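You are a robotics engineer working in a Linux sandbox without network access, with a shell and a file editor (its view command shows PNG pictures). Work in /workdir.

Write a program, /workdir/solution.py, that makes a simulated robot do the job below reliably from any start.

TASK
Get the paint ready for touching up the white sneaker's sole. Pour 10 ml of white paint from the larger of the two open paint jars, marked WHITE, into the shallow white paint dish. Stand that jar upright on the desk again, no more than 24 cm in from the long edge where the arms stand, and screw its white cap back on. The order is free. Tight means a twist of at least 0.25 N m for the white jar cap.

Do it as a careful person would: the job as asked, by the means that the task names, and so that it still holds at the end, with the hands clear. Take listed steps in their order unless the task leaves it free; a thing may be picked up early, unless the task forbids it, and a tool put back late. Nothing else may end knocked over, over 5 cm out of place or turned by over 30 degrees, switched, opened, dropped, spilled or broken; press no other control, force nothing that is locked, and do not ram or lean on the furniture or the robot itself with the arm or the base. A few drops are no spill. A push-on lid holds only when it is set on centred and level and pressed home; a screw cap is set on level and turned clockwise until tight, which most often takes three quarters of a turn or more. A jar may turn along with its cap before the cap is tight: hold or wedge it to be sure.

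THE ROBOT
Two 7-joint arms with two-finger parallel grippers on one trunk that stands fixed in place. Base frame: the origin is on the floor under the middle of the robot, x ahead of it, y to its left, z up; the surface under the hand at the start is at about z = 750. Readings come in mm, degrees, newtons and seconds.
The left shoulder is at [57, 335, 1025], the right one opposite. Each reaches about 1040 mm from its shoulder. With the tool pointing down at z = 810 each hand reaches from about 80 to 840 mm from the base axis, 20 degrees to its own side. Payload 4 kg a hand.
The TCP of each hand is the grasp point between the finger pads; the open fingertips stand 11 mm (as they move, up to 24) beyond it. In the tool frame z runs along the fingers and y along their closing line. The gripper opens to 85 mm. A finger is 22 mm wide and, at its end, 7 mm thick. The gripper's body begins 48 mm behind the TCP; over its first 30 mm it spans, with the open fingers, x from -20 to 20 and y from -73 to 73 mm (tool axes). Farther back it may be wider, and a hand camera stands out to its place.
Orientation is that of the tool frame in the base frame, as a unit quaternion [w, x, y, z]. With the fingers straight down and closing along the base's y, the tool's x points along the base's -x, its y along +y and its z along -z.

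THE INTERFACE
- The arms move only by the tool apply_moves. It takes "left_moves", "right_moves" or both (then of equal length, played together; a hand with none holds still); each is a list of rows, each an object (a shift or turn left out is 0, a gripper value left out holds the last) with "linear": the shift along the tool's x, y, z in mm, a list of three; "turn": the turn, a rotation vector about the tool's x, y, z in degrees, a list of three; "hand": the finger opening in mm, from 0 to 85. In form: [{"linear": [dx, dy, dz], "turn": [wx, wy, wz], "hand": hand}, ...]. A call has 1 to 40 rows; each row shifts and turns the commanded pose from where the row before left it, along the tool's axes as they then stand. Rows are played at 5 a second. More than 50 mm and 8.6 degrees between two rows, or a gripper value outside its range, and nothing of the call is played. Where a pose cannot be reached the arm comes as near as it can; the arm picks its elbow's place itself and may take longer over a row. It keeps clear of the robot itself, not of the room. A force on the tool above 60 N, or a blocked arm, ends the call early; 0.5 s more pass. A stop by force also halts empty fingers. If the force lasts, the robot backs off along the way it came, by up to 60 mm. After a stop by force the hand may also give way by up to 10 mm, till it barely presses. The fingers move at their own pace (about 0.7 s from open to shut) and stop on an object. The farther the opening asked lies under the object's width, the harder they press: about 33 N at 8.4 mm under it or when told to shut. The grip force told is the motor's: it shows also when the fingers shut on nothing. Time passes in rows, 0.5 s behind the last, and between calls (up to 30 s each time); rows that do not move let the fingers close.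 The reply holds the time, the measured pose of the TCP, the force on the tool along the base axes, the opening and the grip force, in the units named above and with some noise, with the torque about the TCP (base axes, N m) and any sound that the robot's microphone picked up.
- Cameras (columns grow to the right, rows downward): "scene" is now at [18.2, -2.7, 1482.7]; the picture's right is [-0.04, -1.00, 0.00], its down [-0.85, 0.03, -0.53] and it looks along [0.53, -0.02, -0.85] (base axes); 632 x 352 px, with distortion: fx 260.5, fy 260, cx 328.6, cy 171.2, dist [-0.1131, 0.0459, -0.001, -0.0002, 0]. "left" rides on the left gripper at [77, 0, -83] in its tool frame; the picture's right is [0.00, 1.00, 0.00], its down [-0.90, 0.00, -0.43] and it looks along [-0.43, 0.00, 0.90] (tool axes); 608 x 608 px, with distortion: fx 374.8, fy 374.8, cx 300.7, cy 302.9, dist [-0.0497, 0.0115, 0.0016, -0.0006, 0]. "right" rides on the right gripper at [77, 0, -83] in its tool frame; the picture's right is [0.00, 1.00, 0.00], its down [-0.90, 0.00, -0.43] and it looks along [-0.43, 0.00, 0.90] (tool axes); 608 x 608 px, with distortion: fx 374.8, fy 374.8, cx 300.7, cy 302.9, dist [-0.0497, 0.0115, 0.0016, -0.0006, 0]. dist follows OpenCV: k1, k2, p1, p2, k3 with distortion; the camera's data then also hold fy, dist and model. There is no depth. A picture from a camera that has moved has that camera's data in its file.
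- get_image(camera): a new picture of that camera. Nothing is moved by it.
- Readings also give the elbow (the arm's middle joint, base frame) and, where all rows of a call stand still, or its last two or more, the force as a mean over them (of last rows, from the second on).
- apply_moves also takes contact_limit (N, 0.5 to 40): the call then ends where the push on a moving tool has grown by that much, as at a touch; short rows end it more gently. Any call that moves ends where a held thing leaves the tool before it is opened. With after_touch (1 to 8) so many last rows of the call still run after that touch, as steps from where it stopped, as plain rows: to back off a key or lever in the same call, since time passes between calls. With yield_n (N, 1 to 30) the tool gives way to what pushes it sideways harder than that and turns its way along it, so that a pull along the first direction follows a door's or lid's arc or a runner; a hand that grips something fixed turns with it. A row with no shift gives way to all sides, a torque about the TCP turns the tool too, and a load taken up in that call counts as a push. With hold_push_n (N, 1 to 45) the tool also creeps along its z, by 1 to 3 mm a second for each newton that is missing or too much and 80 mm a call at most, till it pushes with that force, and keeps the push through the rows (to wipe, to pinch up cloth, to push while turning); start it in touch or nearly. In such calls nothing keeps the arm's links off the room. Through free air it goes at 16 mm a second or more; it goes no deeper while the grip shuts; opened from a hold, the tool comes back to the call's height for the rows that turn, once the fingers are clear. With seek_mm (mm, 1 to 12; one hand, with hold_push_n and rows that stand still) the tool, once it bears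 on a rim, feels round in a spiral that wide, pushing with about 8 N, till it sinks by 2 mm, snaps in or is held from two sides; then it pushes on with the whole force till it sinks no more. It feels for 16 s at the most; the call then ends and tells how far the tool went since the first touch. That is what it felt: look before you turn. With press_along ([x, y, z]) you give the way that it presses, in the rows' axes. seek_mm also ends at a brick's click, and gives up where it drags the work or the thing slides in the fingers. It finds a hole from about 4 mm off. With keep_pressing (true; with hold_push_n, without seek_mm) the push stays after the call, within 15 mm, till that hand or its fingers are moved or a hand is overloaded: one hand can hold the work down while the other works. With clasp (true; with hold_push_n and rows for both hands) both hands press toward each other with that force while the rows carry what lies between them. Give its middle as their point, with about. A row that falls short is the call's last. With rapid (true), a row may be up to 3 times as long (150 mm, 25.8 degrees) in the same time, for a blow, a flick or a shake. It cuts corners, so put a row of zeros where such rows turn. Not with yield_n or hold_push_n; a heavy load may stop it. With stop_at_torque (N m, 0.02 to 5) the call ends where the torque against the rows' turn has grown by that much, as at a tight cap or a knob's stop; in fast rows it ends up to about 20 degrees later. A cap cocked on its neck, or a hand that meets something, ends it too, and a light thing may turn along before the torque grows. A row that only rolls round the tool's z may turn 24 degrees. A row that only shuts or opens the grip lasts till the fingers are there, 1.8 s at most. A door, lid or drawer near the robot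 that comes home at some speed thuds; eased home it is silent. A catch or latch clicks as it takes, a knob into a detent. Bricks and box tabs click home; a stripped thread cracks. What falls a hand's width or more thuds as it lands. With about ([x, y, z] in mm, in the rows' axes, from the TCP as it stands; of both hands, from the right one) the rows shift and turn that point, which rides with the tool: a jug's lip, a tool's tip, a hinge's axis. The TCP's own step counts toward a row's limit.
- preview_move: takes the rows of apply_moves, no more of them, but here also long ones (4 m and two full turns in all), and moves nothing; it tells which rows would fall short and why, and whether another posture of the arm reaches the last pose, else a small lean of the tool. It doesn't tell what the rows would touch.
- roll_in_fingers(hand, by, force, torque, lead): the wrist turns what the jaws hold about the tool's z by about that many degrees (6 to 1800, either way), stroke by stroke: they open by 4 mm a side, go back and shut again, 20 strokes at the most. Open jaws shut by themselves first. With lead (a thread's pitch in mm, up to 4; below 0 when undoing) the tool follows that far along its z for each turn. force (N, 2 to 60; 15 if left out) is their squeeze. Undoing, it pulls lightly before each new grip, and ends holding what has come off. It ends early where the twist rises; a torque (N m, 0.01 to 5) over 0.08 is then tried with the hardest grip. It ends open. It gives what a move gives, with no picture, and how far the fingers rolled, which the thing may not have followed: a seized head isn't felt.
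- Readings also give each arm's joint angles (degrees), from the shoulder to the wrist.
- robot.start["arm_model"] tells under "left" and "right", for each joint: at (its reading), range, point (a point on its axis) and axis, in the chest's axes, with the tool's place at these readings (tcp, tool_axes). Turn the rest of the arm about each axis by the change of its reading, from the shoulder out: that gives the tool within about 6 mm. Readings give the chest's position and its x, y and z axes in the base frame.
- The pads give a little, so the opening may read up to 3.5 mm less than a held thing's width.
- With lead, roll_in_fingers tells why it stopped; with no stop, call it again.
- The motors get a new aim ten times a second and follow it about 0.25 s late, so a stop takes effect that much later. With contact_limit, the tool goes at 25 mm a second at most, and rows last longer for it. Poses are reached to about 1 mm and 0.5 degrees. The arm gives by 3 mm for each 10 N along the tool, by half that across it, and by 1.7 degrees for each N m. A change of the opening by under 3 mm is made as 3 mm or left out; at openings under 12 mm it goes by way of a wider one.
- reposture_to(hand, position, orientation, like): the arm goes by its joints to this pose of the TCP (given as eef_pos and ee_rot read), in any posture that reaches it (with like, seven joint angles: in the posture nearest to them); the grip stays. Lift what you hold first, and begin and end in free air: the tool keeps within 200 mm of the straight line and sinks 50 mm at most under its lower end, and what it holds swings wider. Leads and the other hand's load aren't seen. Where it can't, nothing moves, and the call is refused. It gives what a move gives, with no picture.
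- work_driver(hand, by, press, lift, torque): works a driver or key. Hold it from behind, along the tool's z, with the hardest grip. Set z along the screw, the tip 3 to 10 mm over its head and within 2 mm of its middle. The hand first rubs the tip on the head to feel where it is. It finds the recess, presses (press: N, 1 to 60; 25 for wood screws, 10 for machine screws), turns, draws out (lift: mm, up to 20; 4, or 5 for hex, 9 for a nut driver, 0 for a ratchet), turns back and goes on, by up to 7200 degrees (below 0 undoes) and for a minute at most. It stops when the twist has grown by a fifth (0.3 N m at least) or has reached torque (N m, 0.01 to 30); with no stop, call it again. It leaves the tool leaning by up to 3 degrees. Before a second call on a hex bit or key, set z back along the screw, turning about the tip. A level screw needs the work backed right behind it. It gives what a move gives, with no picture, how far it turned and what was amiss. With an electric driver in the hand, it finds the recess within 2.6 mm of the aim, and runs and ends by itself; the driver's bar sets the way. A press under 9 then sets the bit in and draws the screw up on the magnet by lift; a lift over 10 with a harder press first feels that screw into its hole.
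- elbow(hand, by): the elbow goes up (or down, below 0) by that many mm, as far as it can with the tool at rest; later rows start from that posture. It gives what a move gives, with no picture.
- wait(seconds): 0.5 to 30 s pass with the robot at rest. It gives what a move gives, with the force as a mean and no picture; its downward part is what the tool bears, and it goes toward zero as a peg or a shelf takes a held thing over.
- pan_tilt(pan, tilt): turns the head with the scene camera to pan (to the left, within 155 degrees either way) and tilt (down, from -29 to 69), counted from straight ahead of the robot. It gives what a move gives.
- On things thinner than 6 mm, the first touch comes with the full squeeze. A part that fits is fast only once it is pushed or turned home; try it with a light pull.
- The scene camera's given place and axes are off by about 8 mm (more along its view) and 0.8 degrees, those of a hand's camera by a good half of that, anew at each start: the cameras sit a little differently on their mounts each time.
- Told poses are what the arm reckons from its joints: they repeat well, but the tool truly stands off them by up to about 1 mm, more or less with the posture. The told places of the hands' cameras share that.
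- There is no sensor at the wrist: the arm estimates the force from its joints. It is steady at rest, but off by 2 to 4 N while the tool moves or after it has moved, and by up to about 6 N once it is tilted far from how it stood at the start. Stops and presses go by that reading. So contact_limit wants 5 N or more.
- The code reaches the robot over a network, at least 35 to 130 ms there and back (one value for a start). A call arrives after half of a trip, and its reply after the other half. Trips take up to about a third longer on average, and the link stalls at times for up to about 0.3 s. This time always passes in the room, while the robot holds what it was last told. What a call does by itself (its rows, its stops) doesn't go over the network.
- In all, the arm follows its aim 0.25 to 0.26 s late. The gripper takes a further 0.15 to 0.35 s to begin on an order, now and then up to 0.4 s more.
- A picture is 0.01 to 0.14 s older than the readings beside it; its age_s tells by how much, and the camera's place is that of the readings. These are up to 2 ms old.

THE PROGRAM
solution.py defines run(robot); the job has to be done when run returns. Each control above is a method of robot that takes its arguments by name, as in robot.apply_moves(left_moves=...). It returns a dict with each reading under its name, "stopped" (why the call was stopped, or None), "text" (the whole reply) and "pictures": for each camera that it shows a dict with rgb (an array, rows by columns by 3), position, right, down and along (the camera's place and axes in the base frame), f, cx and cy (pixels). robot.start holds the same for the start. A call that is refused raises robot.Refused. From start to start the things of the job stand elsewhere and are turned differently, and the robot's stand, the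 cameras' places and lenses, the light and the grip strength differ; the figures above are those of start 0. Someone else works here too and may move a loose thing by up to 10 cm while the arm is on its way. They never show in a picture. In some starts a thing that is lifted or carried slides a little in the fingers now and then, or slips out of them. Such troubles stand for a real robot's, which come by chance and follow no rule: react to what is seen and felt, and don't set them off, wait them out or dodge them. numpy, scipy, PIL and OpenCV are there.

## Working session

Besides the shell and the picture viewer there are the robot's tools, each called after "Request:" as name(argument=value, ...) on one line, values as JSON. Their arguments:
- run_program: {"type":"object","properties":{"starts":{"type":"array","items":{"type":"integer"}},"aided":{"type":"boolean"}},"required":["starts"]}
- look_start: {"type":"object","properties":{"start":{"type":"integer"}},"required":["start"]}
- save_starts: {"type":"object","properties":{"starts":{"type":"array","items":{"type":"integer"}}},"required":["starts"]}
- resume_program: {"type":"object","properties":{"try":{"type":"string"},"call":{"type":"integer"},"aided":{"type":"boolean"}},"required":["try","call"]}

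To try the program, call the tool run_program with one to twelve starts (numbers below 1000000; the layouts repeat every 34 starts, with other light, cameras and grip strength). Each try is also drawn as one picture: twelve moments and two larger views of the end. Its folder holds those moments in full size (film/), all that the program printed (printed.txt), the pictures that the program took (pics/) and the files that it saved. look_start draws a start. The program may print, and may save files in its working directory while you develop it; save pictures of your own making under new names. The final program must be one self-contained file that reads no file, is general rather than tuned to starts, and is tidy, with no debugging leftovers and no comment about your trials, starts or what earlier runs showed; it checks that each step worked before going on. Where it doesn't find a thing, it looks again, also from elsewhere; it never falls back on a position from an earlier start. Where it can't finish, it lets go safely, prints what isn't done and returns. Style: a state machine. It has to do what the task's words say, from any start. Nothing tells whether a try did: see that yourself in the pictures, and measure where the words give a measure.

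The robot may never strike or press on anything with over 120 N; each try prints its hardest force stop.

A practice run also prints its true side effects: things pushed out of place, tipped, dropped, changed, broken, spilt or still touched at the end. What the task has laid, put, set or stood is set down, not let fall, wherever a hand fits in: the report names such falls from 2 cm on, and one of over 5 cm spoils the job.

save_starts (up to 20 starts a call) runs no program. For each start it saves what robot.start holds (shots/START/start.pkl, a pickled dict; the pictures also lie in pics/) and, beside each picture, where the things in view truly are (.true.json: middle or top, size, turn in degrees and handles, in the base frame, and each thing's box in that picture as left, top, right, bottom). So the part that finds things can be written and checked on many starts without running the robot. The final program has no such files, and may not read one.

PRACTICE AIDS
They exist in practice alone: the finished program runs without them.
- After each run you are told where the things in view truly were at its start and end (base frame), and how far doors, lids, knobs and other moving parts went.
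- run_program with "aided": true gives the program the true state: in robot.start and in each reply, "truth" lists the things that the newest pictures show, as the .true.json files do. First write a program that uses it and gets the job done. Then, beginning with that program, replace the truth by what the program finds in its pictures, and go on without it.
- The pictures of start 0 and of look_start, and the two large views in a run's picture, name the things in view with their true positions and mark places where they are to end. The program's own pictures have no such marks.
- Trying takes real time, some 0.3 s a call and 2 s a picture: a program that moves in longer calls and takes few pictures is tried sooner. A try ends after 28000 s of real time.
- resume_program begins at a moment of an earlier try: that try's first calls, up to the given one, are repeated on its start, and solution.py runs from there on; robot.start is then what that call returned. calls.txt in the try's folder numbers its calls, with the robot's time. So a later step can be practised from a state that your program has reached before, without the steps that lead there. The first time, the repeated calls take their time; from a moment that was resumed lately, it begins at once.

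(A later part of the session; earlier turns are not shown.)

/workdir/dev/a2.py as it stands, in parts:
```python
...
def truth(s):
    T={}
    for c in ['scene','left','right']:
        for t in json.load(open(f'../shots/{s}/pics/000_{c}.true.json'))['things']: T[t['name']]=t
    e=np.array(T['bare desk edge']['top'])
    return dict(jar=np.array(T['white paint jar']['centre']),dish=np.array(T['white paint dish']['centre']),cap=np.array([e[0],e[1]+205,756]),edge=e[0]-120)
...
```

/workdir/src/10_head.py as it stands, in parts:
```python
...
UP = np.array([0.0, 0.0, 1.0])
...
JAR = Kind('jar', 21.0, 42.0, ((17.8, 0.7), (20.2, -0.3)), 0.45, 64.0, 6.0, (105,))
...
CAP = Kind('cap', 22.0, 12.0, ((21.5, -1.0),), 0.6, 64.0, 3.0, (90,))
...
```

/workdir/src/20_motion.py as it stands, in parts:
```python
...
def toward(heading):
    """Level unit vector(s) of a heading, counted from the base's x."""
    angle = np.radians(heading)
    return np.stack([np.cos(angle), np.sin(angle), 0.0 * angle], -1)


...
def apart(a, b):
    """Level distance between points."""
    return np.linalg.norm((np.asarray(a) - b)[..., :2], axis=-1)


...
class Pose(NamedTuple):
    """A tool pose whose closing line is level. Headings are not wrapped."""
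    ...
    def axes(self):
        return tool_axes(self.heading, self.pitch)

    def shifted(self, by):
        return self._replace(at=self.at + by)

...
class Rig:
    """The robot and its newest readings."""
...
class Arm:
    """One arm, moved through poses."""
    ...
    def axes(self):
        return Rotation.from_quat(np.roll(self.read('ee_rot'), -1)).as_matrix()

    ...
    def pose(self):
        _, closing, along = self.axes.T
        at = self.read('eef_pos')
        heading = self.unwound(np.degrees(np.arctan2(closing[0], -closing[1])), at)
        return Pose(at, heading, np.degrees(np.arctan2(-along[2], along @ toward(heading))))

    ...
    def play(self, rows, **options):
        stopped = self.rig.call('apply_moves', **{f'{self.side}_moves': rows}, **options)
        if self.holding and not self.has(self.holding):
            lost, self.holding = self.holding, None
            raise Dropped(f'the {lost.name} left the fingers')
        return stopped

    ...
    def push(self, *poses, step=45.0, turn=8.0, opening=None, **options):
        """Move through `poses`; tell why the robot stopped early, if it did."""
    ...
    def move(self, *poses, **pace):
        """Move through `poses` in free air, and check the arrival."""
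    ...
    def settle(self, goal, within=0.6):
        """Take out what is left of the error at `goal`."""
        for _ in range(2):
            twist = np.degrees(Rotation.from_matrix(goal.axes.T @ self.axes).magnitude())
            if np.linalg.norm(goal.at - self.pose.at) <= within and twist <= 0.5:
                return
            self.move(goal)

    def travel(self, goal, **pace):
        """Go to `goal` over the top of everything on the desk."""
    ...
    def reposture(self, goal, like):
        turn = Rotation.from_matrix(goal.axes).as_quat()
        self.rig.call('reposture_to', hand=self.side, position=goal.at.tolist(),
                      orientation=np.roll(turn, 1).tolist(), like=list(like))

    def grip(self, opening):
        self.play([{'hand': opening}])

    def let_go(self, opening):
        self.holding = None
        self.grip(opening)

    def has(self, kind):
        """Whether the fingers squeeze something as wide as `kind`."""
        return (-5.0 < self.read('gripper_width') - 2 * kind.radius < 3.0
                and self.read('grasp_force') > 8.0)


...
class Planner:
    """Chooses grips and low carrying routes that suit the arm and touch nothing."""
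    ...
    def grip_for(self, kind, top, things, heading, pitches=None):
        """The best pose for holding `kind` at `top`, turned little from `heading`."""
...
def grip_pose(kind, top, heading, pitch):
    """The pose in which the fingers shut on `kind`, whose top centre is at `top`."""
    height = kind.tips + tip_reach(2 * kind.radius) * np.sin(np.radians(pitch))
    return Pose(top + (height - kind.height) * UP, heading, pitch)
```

```bash
cd /workdir && cat dev/e4.py && cat dev/see0.py && cat dev/vis.py && cat dev/a2.py
```

```text
import pickle, time
def run(robot):
    try: run2(robot)
    except Exception as x:
        import traceback; print(traceback.format_exc()[-900:])
    print(' ' * 1000)
def run2(robot):
    rig = Rig(robot); right = Arm(rig, 'right'); left = Arm(rig, 'left'); n = [0]; known = {}
    orig = rig.call
    def call(control, **a):
        s = orig(control, **a); r = rig.readings
        for side in ('right', 'left'):
            if side + '_moves' in a or a.get('hand') == side:
                arm = right if side == 'right' else left; p = arm.pose
                print(f"{r['time']:.1f} {control[:5]} {side[0]} n{len(a.get(side+'_moves', []))}", np.round(p.at, 1), round(p.heading, 1), round(p.pitch, 1), 'w', r[side+'_gripper_width'], r[side+'_grasp_force'], 'F', r[side+'_ft_force'], 'T', r[side+'_ft_torque'], 'J', np.round(r[side+'_joint angles']).astype(int).tolist(), s or '')
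        return s
    rig.call = call
    def note(r):
        for t in r['truth']: known[t['name']] = t
    def pic(tag, cam='right'):
        r = robot.get_image(camera=cam); n[0] += 1; note(r)
        pickle.dump({'pic': r['pictures'][cam], 'truth': r['truth'], 'taken': r.get('taken'), 'last': {k: v for k, v in rig.readings.items() if k not in ('pictures', 'truth')}}, open(f'p{n[0]:03d}_{cam}_{tag}.pkl', 'wb'))
        print('pic', n[0], tag, [(t['name'][6:], t['centre'], t['tilt']) for t in r['truth'] if t['name'].startswith('white') and 'tilt' in t])
    NAME = {'jar': 'white paint jar', 'dish': 'white paint dish', 'cap': 'white jar cap'}
    def top(kind):
        t = known[NAME[kind.name]]; return np.array([*t['centre'][:2], t['foot_top_z'][1]])
    note(robot.start); e = known['bare desk edge']['top']; edge = e[0] - 120; plan = Planner(right, edge)
    park = Pose(np.array([330., 480, 1020]), -90., 90.)
    left.reposture(park, [-50, 16, -40, 105, 12, 66, 100])
    right.reposture(Pose(np.array([380., -250, 1050]), 180., 90.), [0, 15, -30, 95, 8, 70, 145])
    pic('survey')
    right.move(Pose(np.array([380., 30, 1050]), 180., 90.)); pic('survey')
    right.move(Pose(np.array([380., 130, 1020]), 150., 90.)); pic('survey')
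    cap = top(CAP)
    for h, off in ((180, (60, 0, 75)), (90, (0, 0, 75)), (0, (60, 0, 75)), (0, (0, 0, 75))):
        right.move(Pose(cap, h, 90).bringing(np.array(off, float), cap)); pic('cal')
    right.travel(Pose(np.array([470., -720, 1030]), -90., 90.)); pic('scale')
    S = np.array([*known['kitchen scale']['centre'][:2], 768.])
    def pick(kind, things, heading, pitches=None):
        for _ in range(3):
            t = top(kind); g = plan.grip_for(kind, t, things, heading, pitches)
            right.travel(g.shifted(70 * UP), opening=kind.opening); pic('pre' + kind.name)
            if apart(t, top(kind)) < 4: break
        right.move(g.shifted(40 * UP)); right.settle(g.shifted(40 * UP))
        right.push(g, step=10.); right.grip(0); pic('grip' + kind.name)
        assert right.has(kind); right.holding = kind
        return g, right.axes.T @ (t - right.pose.at)
    def put(kind, pose):
        right.move(pose.shifted(8 * UP), step=15.)
        right.push(pose.shifted(-2 * UP), step=2., contact_limit=6); right.let_go(kind.opening)
        right.move(pose.shifted(70 * UP)); pic('put' + kind.name)
    home = top(DISH)
    g, inh = pick(DISH, [(JAR, top(JAR)), (CAP, cap)], 0); home = top(DISH); gd = g
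    up = g.shifted(12 * UP); hs = 90. if g.heading > 0 else -90.
    gate = Pose(np.array([edge + 140, S[1], up.at[2]]), hs, g.pitch)
    on = grip_pose(DISH, S + 29 * UP, hs, g.pitch)
    right.move(up, step=15.); pic('helddish')
    right.move(*plan.route(up, gate, DISH, [(JAR, top(JAR)), (CAP, cap)]), on.shifted([-165, 0, 14]), on.shifted(14 * UP), step=30.); pic('overscale')
    put(DISH, on)
    right.travel(Pose(top(DISH) + [-40, 20, 110], -105., 80.)); pic('tare')
    D = top(DISH)
    g, inh = pick(JAR, [(CAP, cap)], -30); gj = g
    up = g.shifted(12 * UP); right.move(up, step=15.); pic('heldjar')
    gate = Pose(np.array([edge + 140, S[1], up.at[2]]), -105., 105.)
    f = toward(-105.); A = tool_axes(-105., 105.)
    lip = inh + A.T @ (-19 * f); foot = inh + A.T @ (-21 * f - 42 * UP)
    def tilted(t):
        p = Pose(D, -105., 105. - t); a = p.axes
        at = D - f * 0.35 * 42 * np.sin(np.radians(t)) - a @ lip
        at[2] = D[2] + 7 - (a @ foot)[2]
        return p._replace(at=at)
    right.move(*plan.route(up, gate, JAR, [(CAP, cap)]), tilted(0).shifted([-155, 0, -22]), tilted(0).shifted([-70, 0, 5]), tilted(0).shifted(5 * UP), step=30.); pic('pour00')
    right.move(tilted(10), tilted(20), turn=5.); pic('pour20')
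    for t in (28, 34, 40, 46, 52, 58, 64):
        right.move(tilted(t), turn=3.); pic(f'pour{t}')
        for k in range(3):
            rig.call('wait', seconds=1.5); pic(f'pour{t}')
    right.move(tilted(40), tilted(20), turn=6.); pic('back20'); rig.call('wait', seconds=2); pic('back20')
    right.move(tilted(10), tilted(0), turn=6.); pic('back00'); rig.call('wait', seconds=2); pic('back00')
    spots = [np.array([edge + u, y, 792.]) for y in np.arange(-40, 320, 10.) for u in (150, 170, 130)]
    spot = next(s for s in spots if s[1] > home[1] + 100 and apart(s, cap) > 90)
    g = plan.grip_for(JAR, spot, [(CAP, cap)], -60)
    right.move(tilted(0).shifted([-70, 0, 5]), tilted(0).shifted([-155, 0, -22]), *plan.route(gate, g.shifted(12 * UP), JAR, [(CAP, cap)]), step=35.); pic('heldjar')
    put(JAR, g)
    g, inh = pick(CAP, [(JAR, top(JAR))], -20)
    right.move(g.shifted(70 * UP), step=20.); pic('heldcap')
    J = top(JAR); H0 = -25.
    seat = grip_pose(CAP, J + 12 * UP, H0, 90)
    right.move(seat.shifted(60 * UP - 25 * toward(H0))); pic('jarwithcap')
    J = top(JAR); hold = Pose(np.array([*(J - 13 * toward(-80.))[:2], 769.5]), -80., 15.)
    back = hold.shifted(-70 * toward(-80.) + 15 * UP)
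    left.move(back.shifted([0, 40, 110])._replace(pitch=45.), back, opening=70.); pic('lefthold', 'left')
    left.push(hold, step=12.); left.settle(hold); left.grip(0); pic('lefthold', 'left'); pic('jarwithcap')
    J = top(JAR); seat = grip_pose(CAP, J + 12 * UP, H0, 90)
    right.move(seat.shifted(5 * UP), step=20.); right.settle(seat.shifted(5 * UP)); pic('above', 'left')
    right.push(seat.shifted(-11 * UP), step=1.5, contact_limit=5); pic('touch', 'left')
    right.play([{}] * 3, hold_push_n=8, seek_mm=3); print(rig.readings['text'][:400]); pic('seek', 'left')
    total = 0
    for stroke in range(10):
        h = right.pose.heading
        s = right.play([{'turn': [0, 0, 8]}] * 9, hold_push_n=6, stop_at_torque=0.15); total += h - right.pose.heading
        print('TOTAL', total, rig.readings['left_ft_force'], rig.readings['left_ft_torque'], rig.readings['text'][:300].replace('\n', ' | ')); pic('stroke', 'left')
        if s:
            for k in range(12):
                right.play([{'turn': [0, 0, 2]}, {}, {}]); print('   L', rig.readings['left_ft_force'], rig.readings['left_ft_torque'])
                if abs(rig.readings['right_ft_torque'][2]) > 0.55: break
            break
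        right.let_go(54); right.move(right.pose._replace(heading=H0), turn=8.); right.grip(0)
    right.let_go(64); print('   L', rig.readings['left_ft_force'], rig.readings['left_ft_torque'])
    right.move(right.pose.shifted(80 * UP)); pic('capped', 'left'); pic('capped')
    left.let_go(70); left.move(back, step=20.); pic('capped', 'left'); left.move(back.shifted([0, 40, 110])._replace(pitch=45.), park)
    D = top(DISH); on = grip_pose(DISH, D, hs, gd.pitch)
    right.travel(on.shifted(70 * UP), opening=85.); pic('predish'); D = top(DISH); on = grip_pose(DISH, D, hs, gd.pitch)
    right.move(on.shifted(40 * UP)); right.settle(on.shifted(40 * UP)); right.push(on, step=10.); right.grip(0); right.holding = DISH
    gate = Pose(np.array([edge + 140, S[1], gd.at[2] + 12]), hs, gd.pitch)
    right.move(on.shifted(12 * UP), step=10.); pic('helddish')
    right.move(on.shifted([-165, 0, 14]), *plan.route(gate, gd.shifted(12 * UP), DISH, [(JAR, top(JAR))]), step=30.)
    put(DISH, gd)
    right.move(right.pose.at_height(TRAVEL))
import numpy as np, cv2
from collections import namedtuple
Kind = namedtuple('Kind', 'name radius height ring')
JAR = Kind('jar', 18.0, 42.0, True); DISH = Kind('dish', 34.3, 29.0, True); CAP = Kind('cap', 21.5, 12.0, False)

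EDGES = {'jar': [(18.0, 0.6), (20.2, -0.4)], 'dish': [(33.0, 0.5), (35.6, -0.5)], 'cap': [(21.5, -1.0)]}
class View:
    def __init__(s, pic):
        s.pic = pic; s.pos = np.array(pic['position'], float)
        s.axes = np.array([pic['right'], pic['down'], pic['along']], float)
        s.rgb = np.asarray(pic['rgb'], np.float32)
        s.log = np.log(s.rgb.mean(2) + 10)
    def pixels(s, X):
        p = s.pic; v = (np.asarray(X, float) - s.pos) @ s.axes.T
        z = np.maximum(v[..., 2], 1.0); x = np.clip(v[..., 0]/z, -1.5, 1.5); y = np.clip(v[..., 1]/z, -1.5, 1.5)
        k1, k2, p1, p2, k3 = p['dist']; r2 = x*x + y*y; g = 1 + r2*(k1 + r2*(k2 + r2*k3))
        return np.stack([p['f']*(x*g + 2*p1*x*y + p2*(r2 + 2*x*x)) + p['cx'], p['fy']*(y*g + p1*(r2 + 2*y*y) + 2*p2*x*y) + p['cy']], -1).astype(np.float32)
    def sample(s, img, X):
        uv = s.pixels(X)
        return cv2.remap(img, uv[..., 0], uv[..., 1], cv2.INTER_LINEAR, borderMode=cv2.BORDER_REPLICATE)
def plane(lo, hi, z, res):
    X, Y = np.meshgrid(np.arange(lo[0], hi[0], res), np.arange(lo[1], hi[1], res), indexing='ij')
    return np.dstack([X, Y, np.full_like(X, z)])
def round_candidates(view, kind, lo, hi, z, res=1.0, eps=0.008, w=1.3):
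    m = kind.radius + 6
    P = plane(np.array(lo) - m, np.array(hi) + m, z, res)
    L = cv2.GaussianBlur(view.sample(cv2.GaussianBlur(view.log,(0,0),0.5), P), (0, 0), 0.6/res)
    gx, gy = np.gradient(L, res); n = np.sqrt(gx*gx + gy*gy + eps**2); ux, uy = gx/n, gy/n
    k = int(m/res); a = np.arange(-k, k + 1)*res; A, B = np.meshgrid(a, a, indexing='ij'); r = np.hypot(A, B) + 1e-6
    def band(r0):
        b = np.exp(-0.5*((r - r0)/0.6)**2); return b/b.sum()
    K = sum(wt*band(r0) for r0, wt in EDGES[kind.name])
    S = cv2.filter2D(ux, -1, K*A/r) + cv2.filter2D(uy, -1, K*B/r)
    if not kind.ring:
        inner = (r < kind.radius - 3.5)*1.0
        S -= 0.8*cv2.filter2D(ux*ux + uy*uy, -1, inner/inner.sum())
    S[:k] = S[-k:] = -1; S[:, :k] = S[:, -k:] = -1
    out = []
    for _ in range(4):
        i, j = np.unravel_index(S.argmax(), S.shape); out.append((float(S[i, j]), P[i, j].copy()))
        S[max(0, i - k):i + k, max(0, j - k):j + k] = -1
    return out
import pickle,glob,cv2,numpy as np
def load(f): return pickle.load(open(f,'rb'))
def grid(ims,cols,out):
    H=max(i.shape[0] for i in ims); W=max(i.shape[1] for i in ims)
    ims=[cv2.copyMakeBorder(i if i.ndim==3 else cv2.cvtColor(i,cv2.COLOR_GRAY2BGR),0,H-i.shape[0],0,W-i.shape[1],cv2.BORDER_CONSTANT) for i in ims]
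    while len(ims)%cols: ims.append(np.zeros_like(ims[0]))
    cv2.imwrite(out,np.vstack([np.hstack(ims[i:i+cols]) for i in range(0,len(ims),cols)]))
def crop(rgb,cx,cy,rx,ry=None,S=2,label=None):
    ry=ry or rx
    im=cv2.getRectSubPix(np.ascontiguousarray(rgb[:,:,::-1]),(int(2*rx),int(2*ry)),(float(cx),float(cy))); im=cv2.resize(im,None,fx=S,fy=S,interpolation=cv2.INTER_CUBIC)
    if label: cv2.putText(im,str(label),(3,16),0,0.55,(0,255,255),2)
    return im
def project(p,X):
    X=np.asarray(X,float)-p['position']; z=X@p['along']; x=X@p['right']/z; y=X@p['down']/z
    k1,k2,p1,p2,k3=p['dist']; r2=x*x+y*y; g=1+r2*(k1+r2*(k2+r2*k3))
    return np.stack([p['f']*(x*g+2*p1*x*y+p2*(r2+2*x*x))+p['cx'],p['fy']*(y*g+p1*(r2+2*y*y)+2*p2*x*y)+p['cy']],-1)
from vis import *
import json,os,sys
def truth(s):
    T={}
    for c in ['scene','left','right']:
        for t in json.load(open(f'../shots/{s}/pics/000_{c}.true.json'))['things']: T[t['name']]=t
    e=np.array(T['bare desk edge']['top'])
    return dict(jar=np.array(T['white paint jar']['centre']),dish=np.array(T['white paint dish']['centre']),cap=np.array([e[0],e[1]+205,756]),edge=e[0]-120)
def top(p,z,c,half,res):
    a=np.arange(-half,half+1e-6,res); X,Y=np.meshgrid(c[0]+a,c[1]+a,indexing='ij')
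    uv=project(p,np.stack([X,Y,0*X+z],-1)).astype(np.float32)
    return cv2.remap(p['rgb'],uv[...,0],uv[...,1],cv2.INTER_LINEAR)
if __name__=='__main__':
  rows={k:[] for k in ('jar','dish','cap')}
  for s in sorted(int(x) for x in os.listdir('../shots')):
    T=truth(s); d=load(f'../shots/{s}/start.pkl')
    for cam in ('left','right'):
        p=d['pictures'][cam]
        for k,z in (('jar',792),('dish',779),('cap',762)):
            uv=project(p,[T[k][0],T[k][1],z])
            if 40<uv[0]<568 and 35<uv[1]<350:
                im=cv2.resize(top(p,z,T[k],55,1.0)[:,:,::-1],(152,152),interpolation=cv2.INTER_CUBIC); cv2.putText(im,f'{s}{cam[0]}',(2,12),0,0.4,(0,255,255),1); rows[k].append(im)
  print({k:len(v) for k,v in rows.items()})
  grid(rows['jar'][:36]+rows['dish'][:24]+rows['cap'][:36],12,'../v/m.png')
```

```bash
cd /workdir/dev && python -c "
from a2 import *
for s in range(34):
    T=truth(s); print(s, T['edge'], 'jar u,y', round(T['jar'][0]-T['edge']), round(T['jar'][1]), 'dish', round(T['dish'][0]-T['edge']), round(T['dish'][1]), 'cap', T['cap'][:2])
"; cat e5.py | head -60; ls ../runs; ls ../runs/010_start0 | head -100 | tr '\n' ' '; tail -c 1500 ../runs/010_start0/calls.txt
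```

```text
0 260.0 jar u,y 41 43 dish 136 -76 cap [380. 180.]
1 210.0 jar u,y 25 163 dish 110 -258 cap [330. 130.]
2 210.0 jar u,y 190 74 dish 177 -151 cap [330. 130.]
3 210.0 jar u,y 148 2 dish 160 -387 cap [330.  80.]
4 210.0 jar u,y 194 -134 dish 89 -184 cap [330.  80.]
5 210.0 jar u,y 239 74 dish 74 -256 cap [330. 130.]
6 210.0 jar u,y 195 56 dish 47 -196 cap [330.  80.]
7 210.0 jar u,y 123 -102 dish 49 -291 cap [330. 130.]
8 210.0 jar u,y 198 -10 dish 172 -356 cap [330. 130.]
9 210.0 jar u,y 21 -27 dish 51 -249 cap [330.  80.]
10 210.0 jar u,y 196 -115 dish 47 -69 cap [330. 130.]
11 210.0 jar u,y 198 182 dish 146 -71 cap [330.  80.]
12 260.0 jar u,y 99 -1 dish 228 -207 cap [380.  80.]
13 210.0 jar u,y 88 62 dish 40 -178 cap [330. 180.]
14 210.0 jar u,y 239 -146 dish 61 -122 cap [330. 130.]
15 260.0 jar u,y 99 -85 dish 226 -196 cap [380.  80.]
16 210.0 jar u,y 209 34 dish 51 -179 cap [330. 180.]
17 210.0 jar u,y 228 -18 dish 173 -130 cap [330. 180.]
18 210.0 jar u,y 120 -141 dish 180 -259 cap [330.  80.]
19 210.0 jar u,y 36 -104 dish 146 -221 cap [330. 130.]
20 260.0 jar u,y 189 -34 dish 47 -156 cap [380.  80.]
21 210.0 jar u,y 220 49 dish 176 -224 cap [330. 230.]
22 260.0 jar u,y 163 -61 dish 165 32 cap [380. 130.]
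23 210.0 jar u,y 12 21 dish 45 -161 cap [330.  80.]
24 210.0 jar u,y 187 -214 dish 61 -41 cap [330.  80.]
25 210.0 jar u,y 21 -183 dish 103 -152 cap [330.  80.]
26 260.0 jar u,y 45 74 dish 141 -9 cap [380. 130.]
27 210.0 jar u,y 46 172 dish 40 -92 cap [330. 180.]
28 210.0 jar u,y 43 -74 dish 64 -185 cap [330. 130.]
29 210.0 jar u,y 211 48 dish 56 -154 cap [330.  80.]
30 210.0 jar u,y 58 -47 dish 61 -274 cap [330.  80.]
31 210.0 jar u,y 190 44 dish 118 -164 cap [330. 130.]
32 210.0 jar u,y 246 -119 dish 50 -171 cap [330. 180.]
33 260.0 jar u,y 19 -71 dish 24 -182 cap [380. 180.]

import pickle, time
def run(robot):
    print(list(robot.start)); robot.start.setdefault('arm_model', {'left': {'at': [-31.86, 23.9, -59.4, 84.47, 20.58, 83.28, 152.27], 'range': [[-175.0, 175.0], [-126.0, 126.0], [-175.0, 175.0], [2.0, 145.0], [-175.0, 175.0], [-117.0, 117.0], [-175.0, 175.0]], 'point': [[60.0, 330.0, -128.4], [57.2, 334.6, 0.0], [126.2, 385.0, 192.3], [196.0, 424.5, 386.9], [376.6, 322.7, 364.7], [469.7, 273.6, 352.3], [469.6, 273.5, 184.9]], 'axis': [[0.0, 0.0, -1.0], [-0.5278, 0.8494, 0.0], [0.3441, 0.2138, 0.9143], [0.3997, 0.8478, -0.3486], [0.8788, -0.4625, -0.1171], [0.4658, 0.8849, 0.0005], [0.0002, 0.0004, -1.0]], 'slides': [False, False, False, False, False, False, False], 'tcp': [469.6, 273.6, 42.8], 'tool_axes': [[-1.0, 0.0005, -0.0002], [0.0005, 1.0, 0.0004], [0.0002, 0.0004, -1.0]]}, 'right': {'at': [0.58, 15.35, -32.13, 80.15, 8.14, 86.83, 147.82], 'range': [[-175.0, 175.0], [-126.0, 126.0], [-175.0, 175.0], [2.0, 145.0], [-175.0, 175.0], [-117.0, 117.0], [-175.0, 175.0]], 'point': [[60.0, -330.0, -128.4], [60.1, -335.4, 0.0], [115.8, -341.2, 202.9], [168.2, -335.3, 406.6], [340.9, -218.9, 395.9], [430.3, -162.3, 390.0], [430.1, -162.3, 222.5]], 'axis': [[0.0, 0.0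, 1.0], [-0.0102, 0.9999, 0.0], [-0.2648, -0.0027, -0.9643], [-0.5214, 0.8416, 0.1408], [-0.8445, -0.5326, 0.0559], [-0.5334, 0.8458, -0.0005], [0.0002, 0.0008, 1.0]], 'slides': [False, False, False, False, False, False, False], 'tcp': [430.1, -162.4, 80.5], 'tool_axes': [[-1.0, -0.001, 0.0002], [-0.001, 1.0, -0.0008], [-0.0002, -0.0008, -1.0]]}})
    if 'right_eef_pos' not in robot.start: robot.start.update(robot.wait(seconds=0.5))
    rig = Rig(robot); right = Arm(rig, 'right'); left = Arm(rig, 'left'); n = [0]; known = {}
    orig = rig.call
    def call(control, **a):
        s = orig(control, **a); r = rig.readings
        for side in ('right', 'left'):
            if side + '_moves' in a or a.get('hand') == side:
                arm = right if side == 'right' else left; p = arm.pose
                print(f"{r['time']:.1f} {control[:5]} {side[0]} n{len(a.get(side+'_moves', []))}", np.round(p.at, 1), round(p.heading, 1), round(p.pitch, 1), 'w', r[side+'_gripper_width'], r[side+'_grasp_force'], 'F', r[side+'_ft_force'], 'T', r[side+'_ft_torque'], 'J', np.round(r[side+'_joint angles']).astype(int).tolist(), s or '')
        return s
    rig.call = call
    def note(r):
        for t in r['truth']: known[t['name']] = t
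    def pic(tag, cam='right'):
        r = robot.get_image(camera=cam); n[0] += 1; note(r)
        pickle.dump({'pic': r['pictures'][cam], 'truth': r['truth'], 'taken': r.get('taken'), 'last': {k: v for k, v in rig.readings.items() if k not in ('pictures', 'truth')}}, open(f'p{n[0]:03d}_{cam}_{tag}.pkl', 'wb'))
        print('pic', n[0], tag, [(t['name'][6:], t['centre'], t['tilt']) for t in r['truth'] if t['name'].startswith('white') and 'tilt' in t])
    NAME = {'jar': 'white paint jar', 'dish': 'white paint dish', 'cap': 'white jar cap'}
    def top(kind):
        t = known[NAME[kind.name]]; return np.array([*t['centre'][:2], t['foot_top_z'][1]])

    plan = Planner(right, 210.); up = right.pose
    gate = Pose(np.array([350., -800, up.at[2]]), -90., 100.)
    way = plan.route(up, gate, DISH, [(JAR, np.array([397., -214, 792])), (CAP, np.array([330., 80, 762]))])
    way += [gate.shifted([x, 0, 0]) for x in (30, 60, 80, 100, 120, 140)]
    i = 0
    while i < len(way):
        k = 5 if i < len(way) - 10 else 1
        print(right.push(*way[i:i + k], step=35.)); pic('carry'); i += k
        print(known.get('kitchen scale', {}).get('centre'))
002_start1
004_start0
005_start0
006_start0
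008_start12
008_start24
008_start33
009_start24
010_start0
010_start12
010_start24
010_start32
010_start33
010_start8
calls.txt film film.png p001_right_survey.pkl p002_right_survey.pkl p003_right_survey.pkl p004_right_cal.pkl p005_right_cal.pkl p006_right_cal.pkl p007_right_cal.pkl p008_right_scale.pkl p009_right_predish.pkl p010_right_gripdish.pkl p011_right_helddish.pkl p012_right_overscale.pkl p013_right_putdish.pkl p014_right_tare.pkl p015_right_prejar.pkl p016_right_gripjar.pkl p017_right_heldjar.pkl p018_right_pour00.pkl p019_right_pour20.pkl p020_right_pour28.pkl p021_right_pour28.pkl p022_right_pour28.pkl p023_right_pour28.pkl p024_right_pour34.pkl p025_right_pour34.pkl p026_right_pour34.pkl p027_right_pour34.pkl p028_right_pour40.pkl p029_right_pour40.pkl p030_right_pour40.pkl p031_right_pour40.pkl p032_right_pour46.pkl p033_right_pour46.pkl p034_right_pour46.pkl p035_right_pour46.pkl p036_right_pour52.pkl p037_right_pour52.pkl p038_right_pour52.pkl p039_right_pour52.pkl p040_right_pour58.pkl p041_right_pour58.pkl p042_right_pour58.pkl p043_right_pour58.pkl p044_right_pour64.pkl p045_right_pour64.pkl p046_right_pour64.pkl p047_right_pour64.pkl p048_right_back20.pkl p049_right_back20.pkl p050_right_back00.pkl p051_right_back00.pkl p052_right_heldjar.pkl p053_right_putjar.pkl p054_right_precap.pkl p055_right_gripcap.pkl p056_right_heldcap.pkl p057_right_jarwithcap.pkl p058_left_lefthold.pkl p059_left_lefthold.pkl p060_right_jarwithcap.pkl p061_left_above.pkl p062_left_touch.pkl p063_left_seek.pkl p064_left_stroke.pkl p065_left_capped.pkl p066_right_capped.pkl p067_left_capped.pkl p068_right_predish.pkl p069_right_helddish.pkl p070_right_putdish.pkl pics printed.txt solution.py 2 158.9 s apply_moves
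123 159.0 s get_image
124 159.8 s apply_moves
125 161.4 s apply_moves
126 163.1 s apply_moves
127 163.2 s get_image
128 164.5 s apply_moves
129 164.6 s get_image
130 166.2 s apply_moves
131 166.2 s get_image
132 169.5 s apply_moves
133 169.6 s get_image
134 171.6 s apply_moves
135 172.3 s apply_moves
136 173.1 s apply_moves
137 175.0 s apply_moves
138 175.1 s get_image
139 175.2 s get_image
140 176.6 s apply_moves
141 177.4 s apply_moves
142 178.2 s apply_moves
143 178.3 s get_image
144 181.1 s apply_moves
145 181.2 s get_image
146 198.4 s apply_moves
147 198.5 s get_image
148 202.1 s apply_moves
149 202.2 s get_image
150 203.4 s apply_moves
151 204.6 s apply_moves
152 205.7 s apply_moves
153 206.9 s apply_moves
154 208.1 s apply_moves
155 209.3 s apply_moves
156 210.5 s apply_moves
157 211.7 s apply_moves
158 212.8 s apply_moves
159 214.0 s apply_moves
160 215.2 s apply_moves
161 216.4 s apply_moves
162 217.6 s apply_moves
163 218.5 s apply_moves
164 218.6 s get_image
165 218.7 s get_image
166 220.1 s apply_moves
167 221.6 s apply_moves
168 221.6 s get_image
169 225.6 s apply_moves
170 232.4 s apply_moves
171 232.5 s get_image
172 233.4 s apply_moves
173 234.2 s apply_moves
174 235.0 s apply_moves
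175 236.4 s apply_moves
176 238.3 s apply_moves
177 239.3 s apply_moves
178 239.3 s get_image
179 246.2 s apply_moves
180 247.0 s apply_moves
181 249.0 s apply_moves
182 250.2 s apply_moves
183 251.2 s apply_moves
184 251.3 s get_image
185 252.6 s apply_moves
```

```bash
cd /workdir && cat > dev/e6.py <<'EOF'

import pickle, time
def run(robot):
    try: run2(robot)
    except Exception as x:
        import traceback; print(traceback.format_exc()[-900:])
    print(' ' * 1000)
def run2(robot):
    rig = Rig(robot); right = Arm(rig, 'right'); left = Arm(rig, 'left'); n = [0]; known = {}
    orig = rig.call
    def call(control, **a):
        s = orig(control, **a); r = rig.readings
        for side in ('right', 'left'):
            if side + '_moves' in a or a.get('hand') == side:
                arm = right if side == 'right' else left; p = arm.pose
                print(f"{r['time']:.1f} {control[:5]} {side[0]} n{len(a.get(side+'_moves', []))}", np.round(p.at, 1), round(p.heading, 1), round(p.pitch, 1), 'w', r[side+'_gripper_width'], r[side+'_grasp_force'], 'F', r[side+'_ft_force'], 'T', r[side+'_ft_torque'], 'LT', r['left_ft_torque'], 'J', np.round(r[side+'_joint angles']).astype(int).tolist(), s or '')
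        return s
    rig.call = call
    def note(r):
        for t in r['truth']: known[t['name']] = t
    def pic(tag, cam='right'):
        r = robot.get_image(camera=cam); n[0] += 1; note(r)
        pickle.dump({'pic': r['pictures'][cam], 'truth': r['truth'], 'taken': r.get('taken'), 'last': {k: v for k, v in rig.readings.items() if k not in ('pictures', 'truth')}}, open(f'p{n[0]:03d}_{cam}_{tag}.pkl', 'wb'))
        print('pic', n[0], tag, [{k: v for k, v in t.items() if k not in ('box', 'size')} for t in r['truth'] if t['name'] in ('white paint jar', 'white jar cap')])
    NAME = {'jar': 'white paint jar', 'dish': 'white paint dish', 'cap': 'white jar cap'}
    def top(kind):
        t = known[NAME[kind.name]]; return np.array([*t['centre'][:2], t['foot_top_z'][1]])
    note(robot.start); e = known['bare desk edge']['top']; edge = e[0] - 120; plan = Planner(right, edge)
    park = Pose(np.array([330., 480, 1020]), -90., 90.)
    left.reposture(park, [-50, 16, -40, 105, 12, 66, 100])
    right.reposture(Pose(np.array([380., 30, 1050]), 180., 90.), [0, 15, -30, 95, 8, 70, 145])
    pic('survey')
    cap = top(CAP); J = top(JAR)
    mode = {74: 'A', 56: 'B', 44: 'C', 62: 'D', 48: 'E'}.get(int(round(J[1])), 'B'); print('MODE', mode)
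    K = CAP._replace(tips=6.0)
    def pick(kind, things, heading, pitches=None):
        for _ in range(3):
            t = top(kind); g = plan.grip_for(kind, t, things, heading, pitches)
            right.travel(g.shifted(70 * UP), opening=kind.opening); pic('pre' + kind.name)
            if apart(t, top(kind)) < 4: break
        right.move(g.shifted(40 * UP)); right.settle(g.shifted(40 * UP))
        right.push(g, step=10.); right.grip(0); pic('grip' + kind.name)
        assert right.has(kind); right.holding = kind
        return g, right.axes.T @ (t - right.pose.at)
    g, inh = pick(K, [(JAR, top(JAR))], -50)
    right.move(g.shifted(70 * UP), step=20.); pic('heldcap')
    J = top(JAR); H0 = -50.
    seat = grip_pose(K, J + 12 * UP, H0, 90)
    right.move(seat.shifted(60 * UP - 25 * toward(H0))); pic('jarwithcap')
    J = top(JAR); hold = Pose(np.array([*(J - 16 * toward(-90.))[:2], 772.]), -90., 22.)
    back = hold.shifted(-70 * toward(-90.) + 25 * UP)
    left.move(back.shifted([0, 40, 110])._replace(pitch=45.), back, opening=70.); pic('lefthold', 'left')
    left.push(hold, step=12., contact_limit=10); left.grip(0); pic('lefthold', 'left'); pic('jarwithcap')
    J = top(JAR); seat = grip_pose(K, J + 12 * UP, H0, 90)
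    right.move(seat.shifted(5 * UP), step=20.); right.settle(seat.shifted(5 * UP)); pic('above', 'left')
    right.push(seat.shifted(-11 * UP), step=1.5, contact_limit=5); pic('touch', 'left')
    if right.pose.at[2] > seat.at[2] - 3.5:
        right.play([{}] * 3, hold_push_n=8, seek_mm=3); print(rig.readings['text'][:400]); pic('seek', 'left')
    total = 0
    def txt(): print('TEXT', rig.readings['text'][:500].replace('\n', ' | '))
    if mode == 'A':
        for stroke in range(7):
            for k in range(4):
                h = right.pose.heading
                right.play([{'turn': [0, 0, 5]}] * 4 + [{}] * 2, hold_push_n=6); total += h - right.pose.heading; print('TOTAL', total)
                if abs(rig.readings['right_ft_torque'][2]) > 0.9: break
            pic('stroke', 'left')
            if abs(rig.readings['right_ft_torque'][2]) > 0.9: break
            right.let_go(54); right.move(right.pose._replace(heading=H0), turn=8.); right.grip(0)
    elif mode in 'BD':
        right.holding = None
        for k in range(3):
            rig.call('roll_in_fingers', hand='right', by=540, force=15 if mode == 'B' else 30, torque=0.4, lead=2.5); txt(); pic('stroke', 'left'); print({k: v for k, v in rig.readings.items() if not k.startswith(('left', 'right', 'truth', 'text', 'pic', 'chest'))})
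    else:
        for stroke in range(7):
            h = right.pose.heading
            s = right.play([{'turn': [0, 0, 5 if mode == 'C' else 8]}] * (16 if mode == 'C' else 10), hold_push_n=6, stop_at_torque=0.45); total += h - right.pose.heading
            print('TOTAL', total); txt(); pic('stroke', 'left')
            if s:
                right.play([{}] * 3)
            right.let_go(54); right.move(right.pose._replace(heading=H0), turn=8.); right.grip(0)
    right.let_go(64)
    right.move(right.pose.shifted(80 * UP)); pic('capped', 'left'); pic('capped')
    left.let_go(70); left.move(back, step=20.); pic('capped', 'left'); left.move(back.shifted([0, 40, 110])._replace(pitch=45.), park)
EOF
cat src/10_head.py src/20_motion.py dev/e6.py > solution.py
```

```text
(no output)
```

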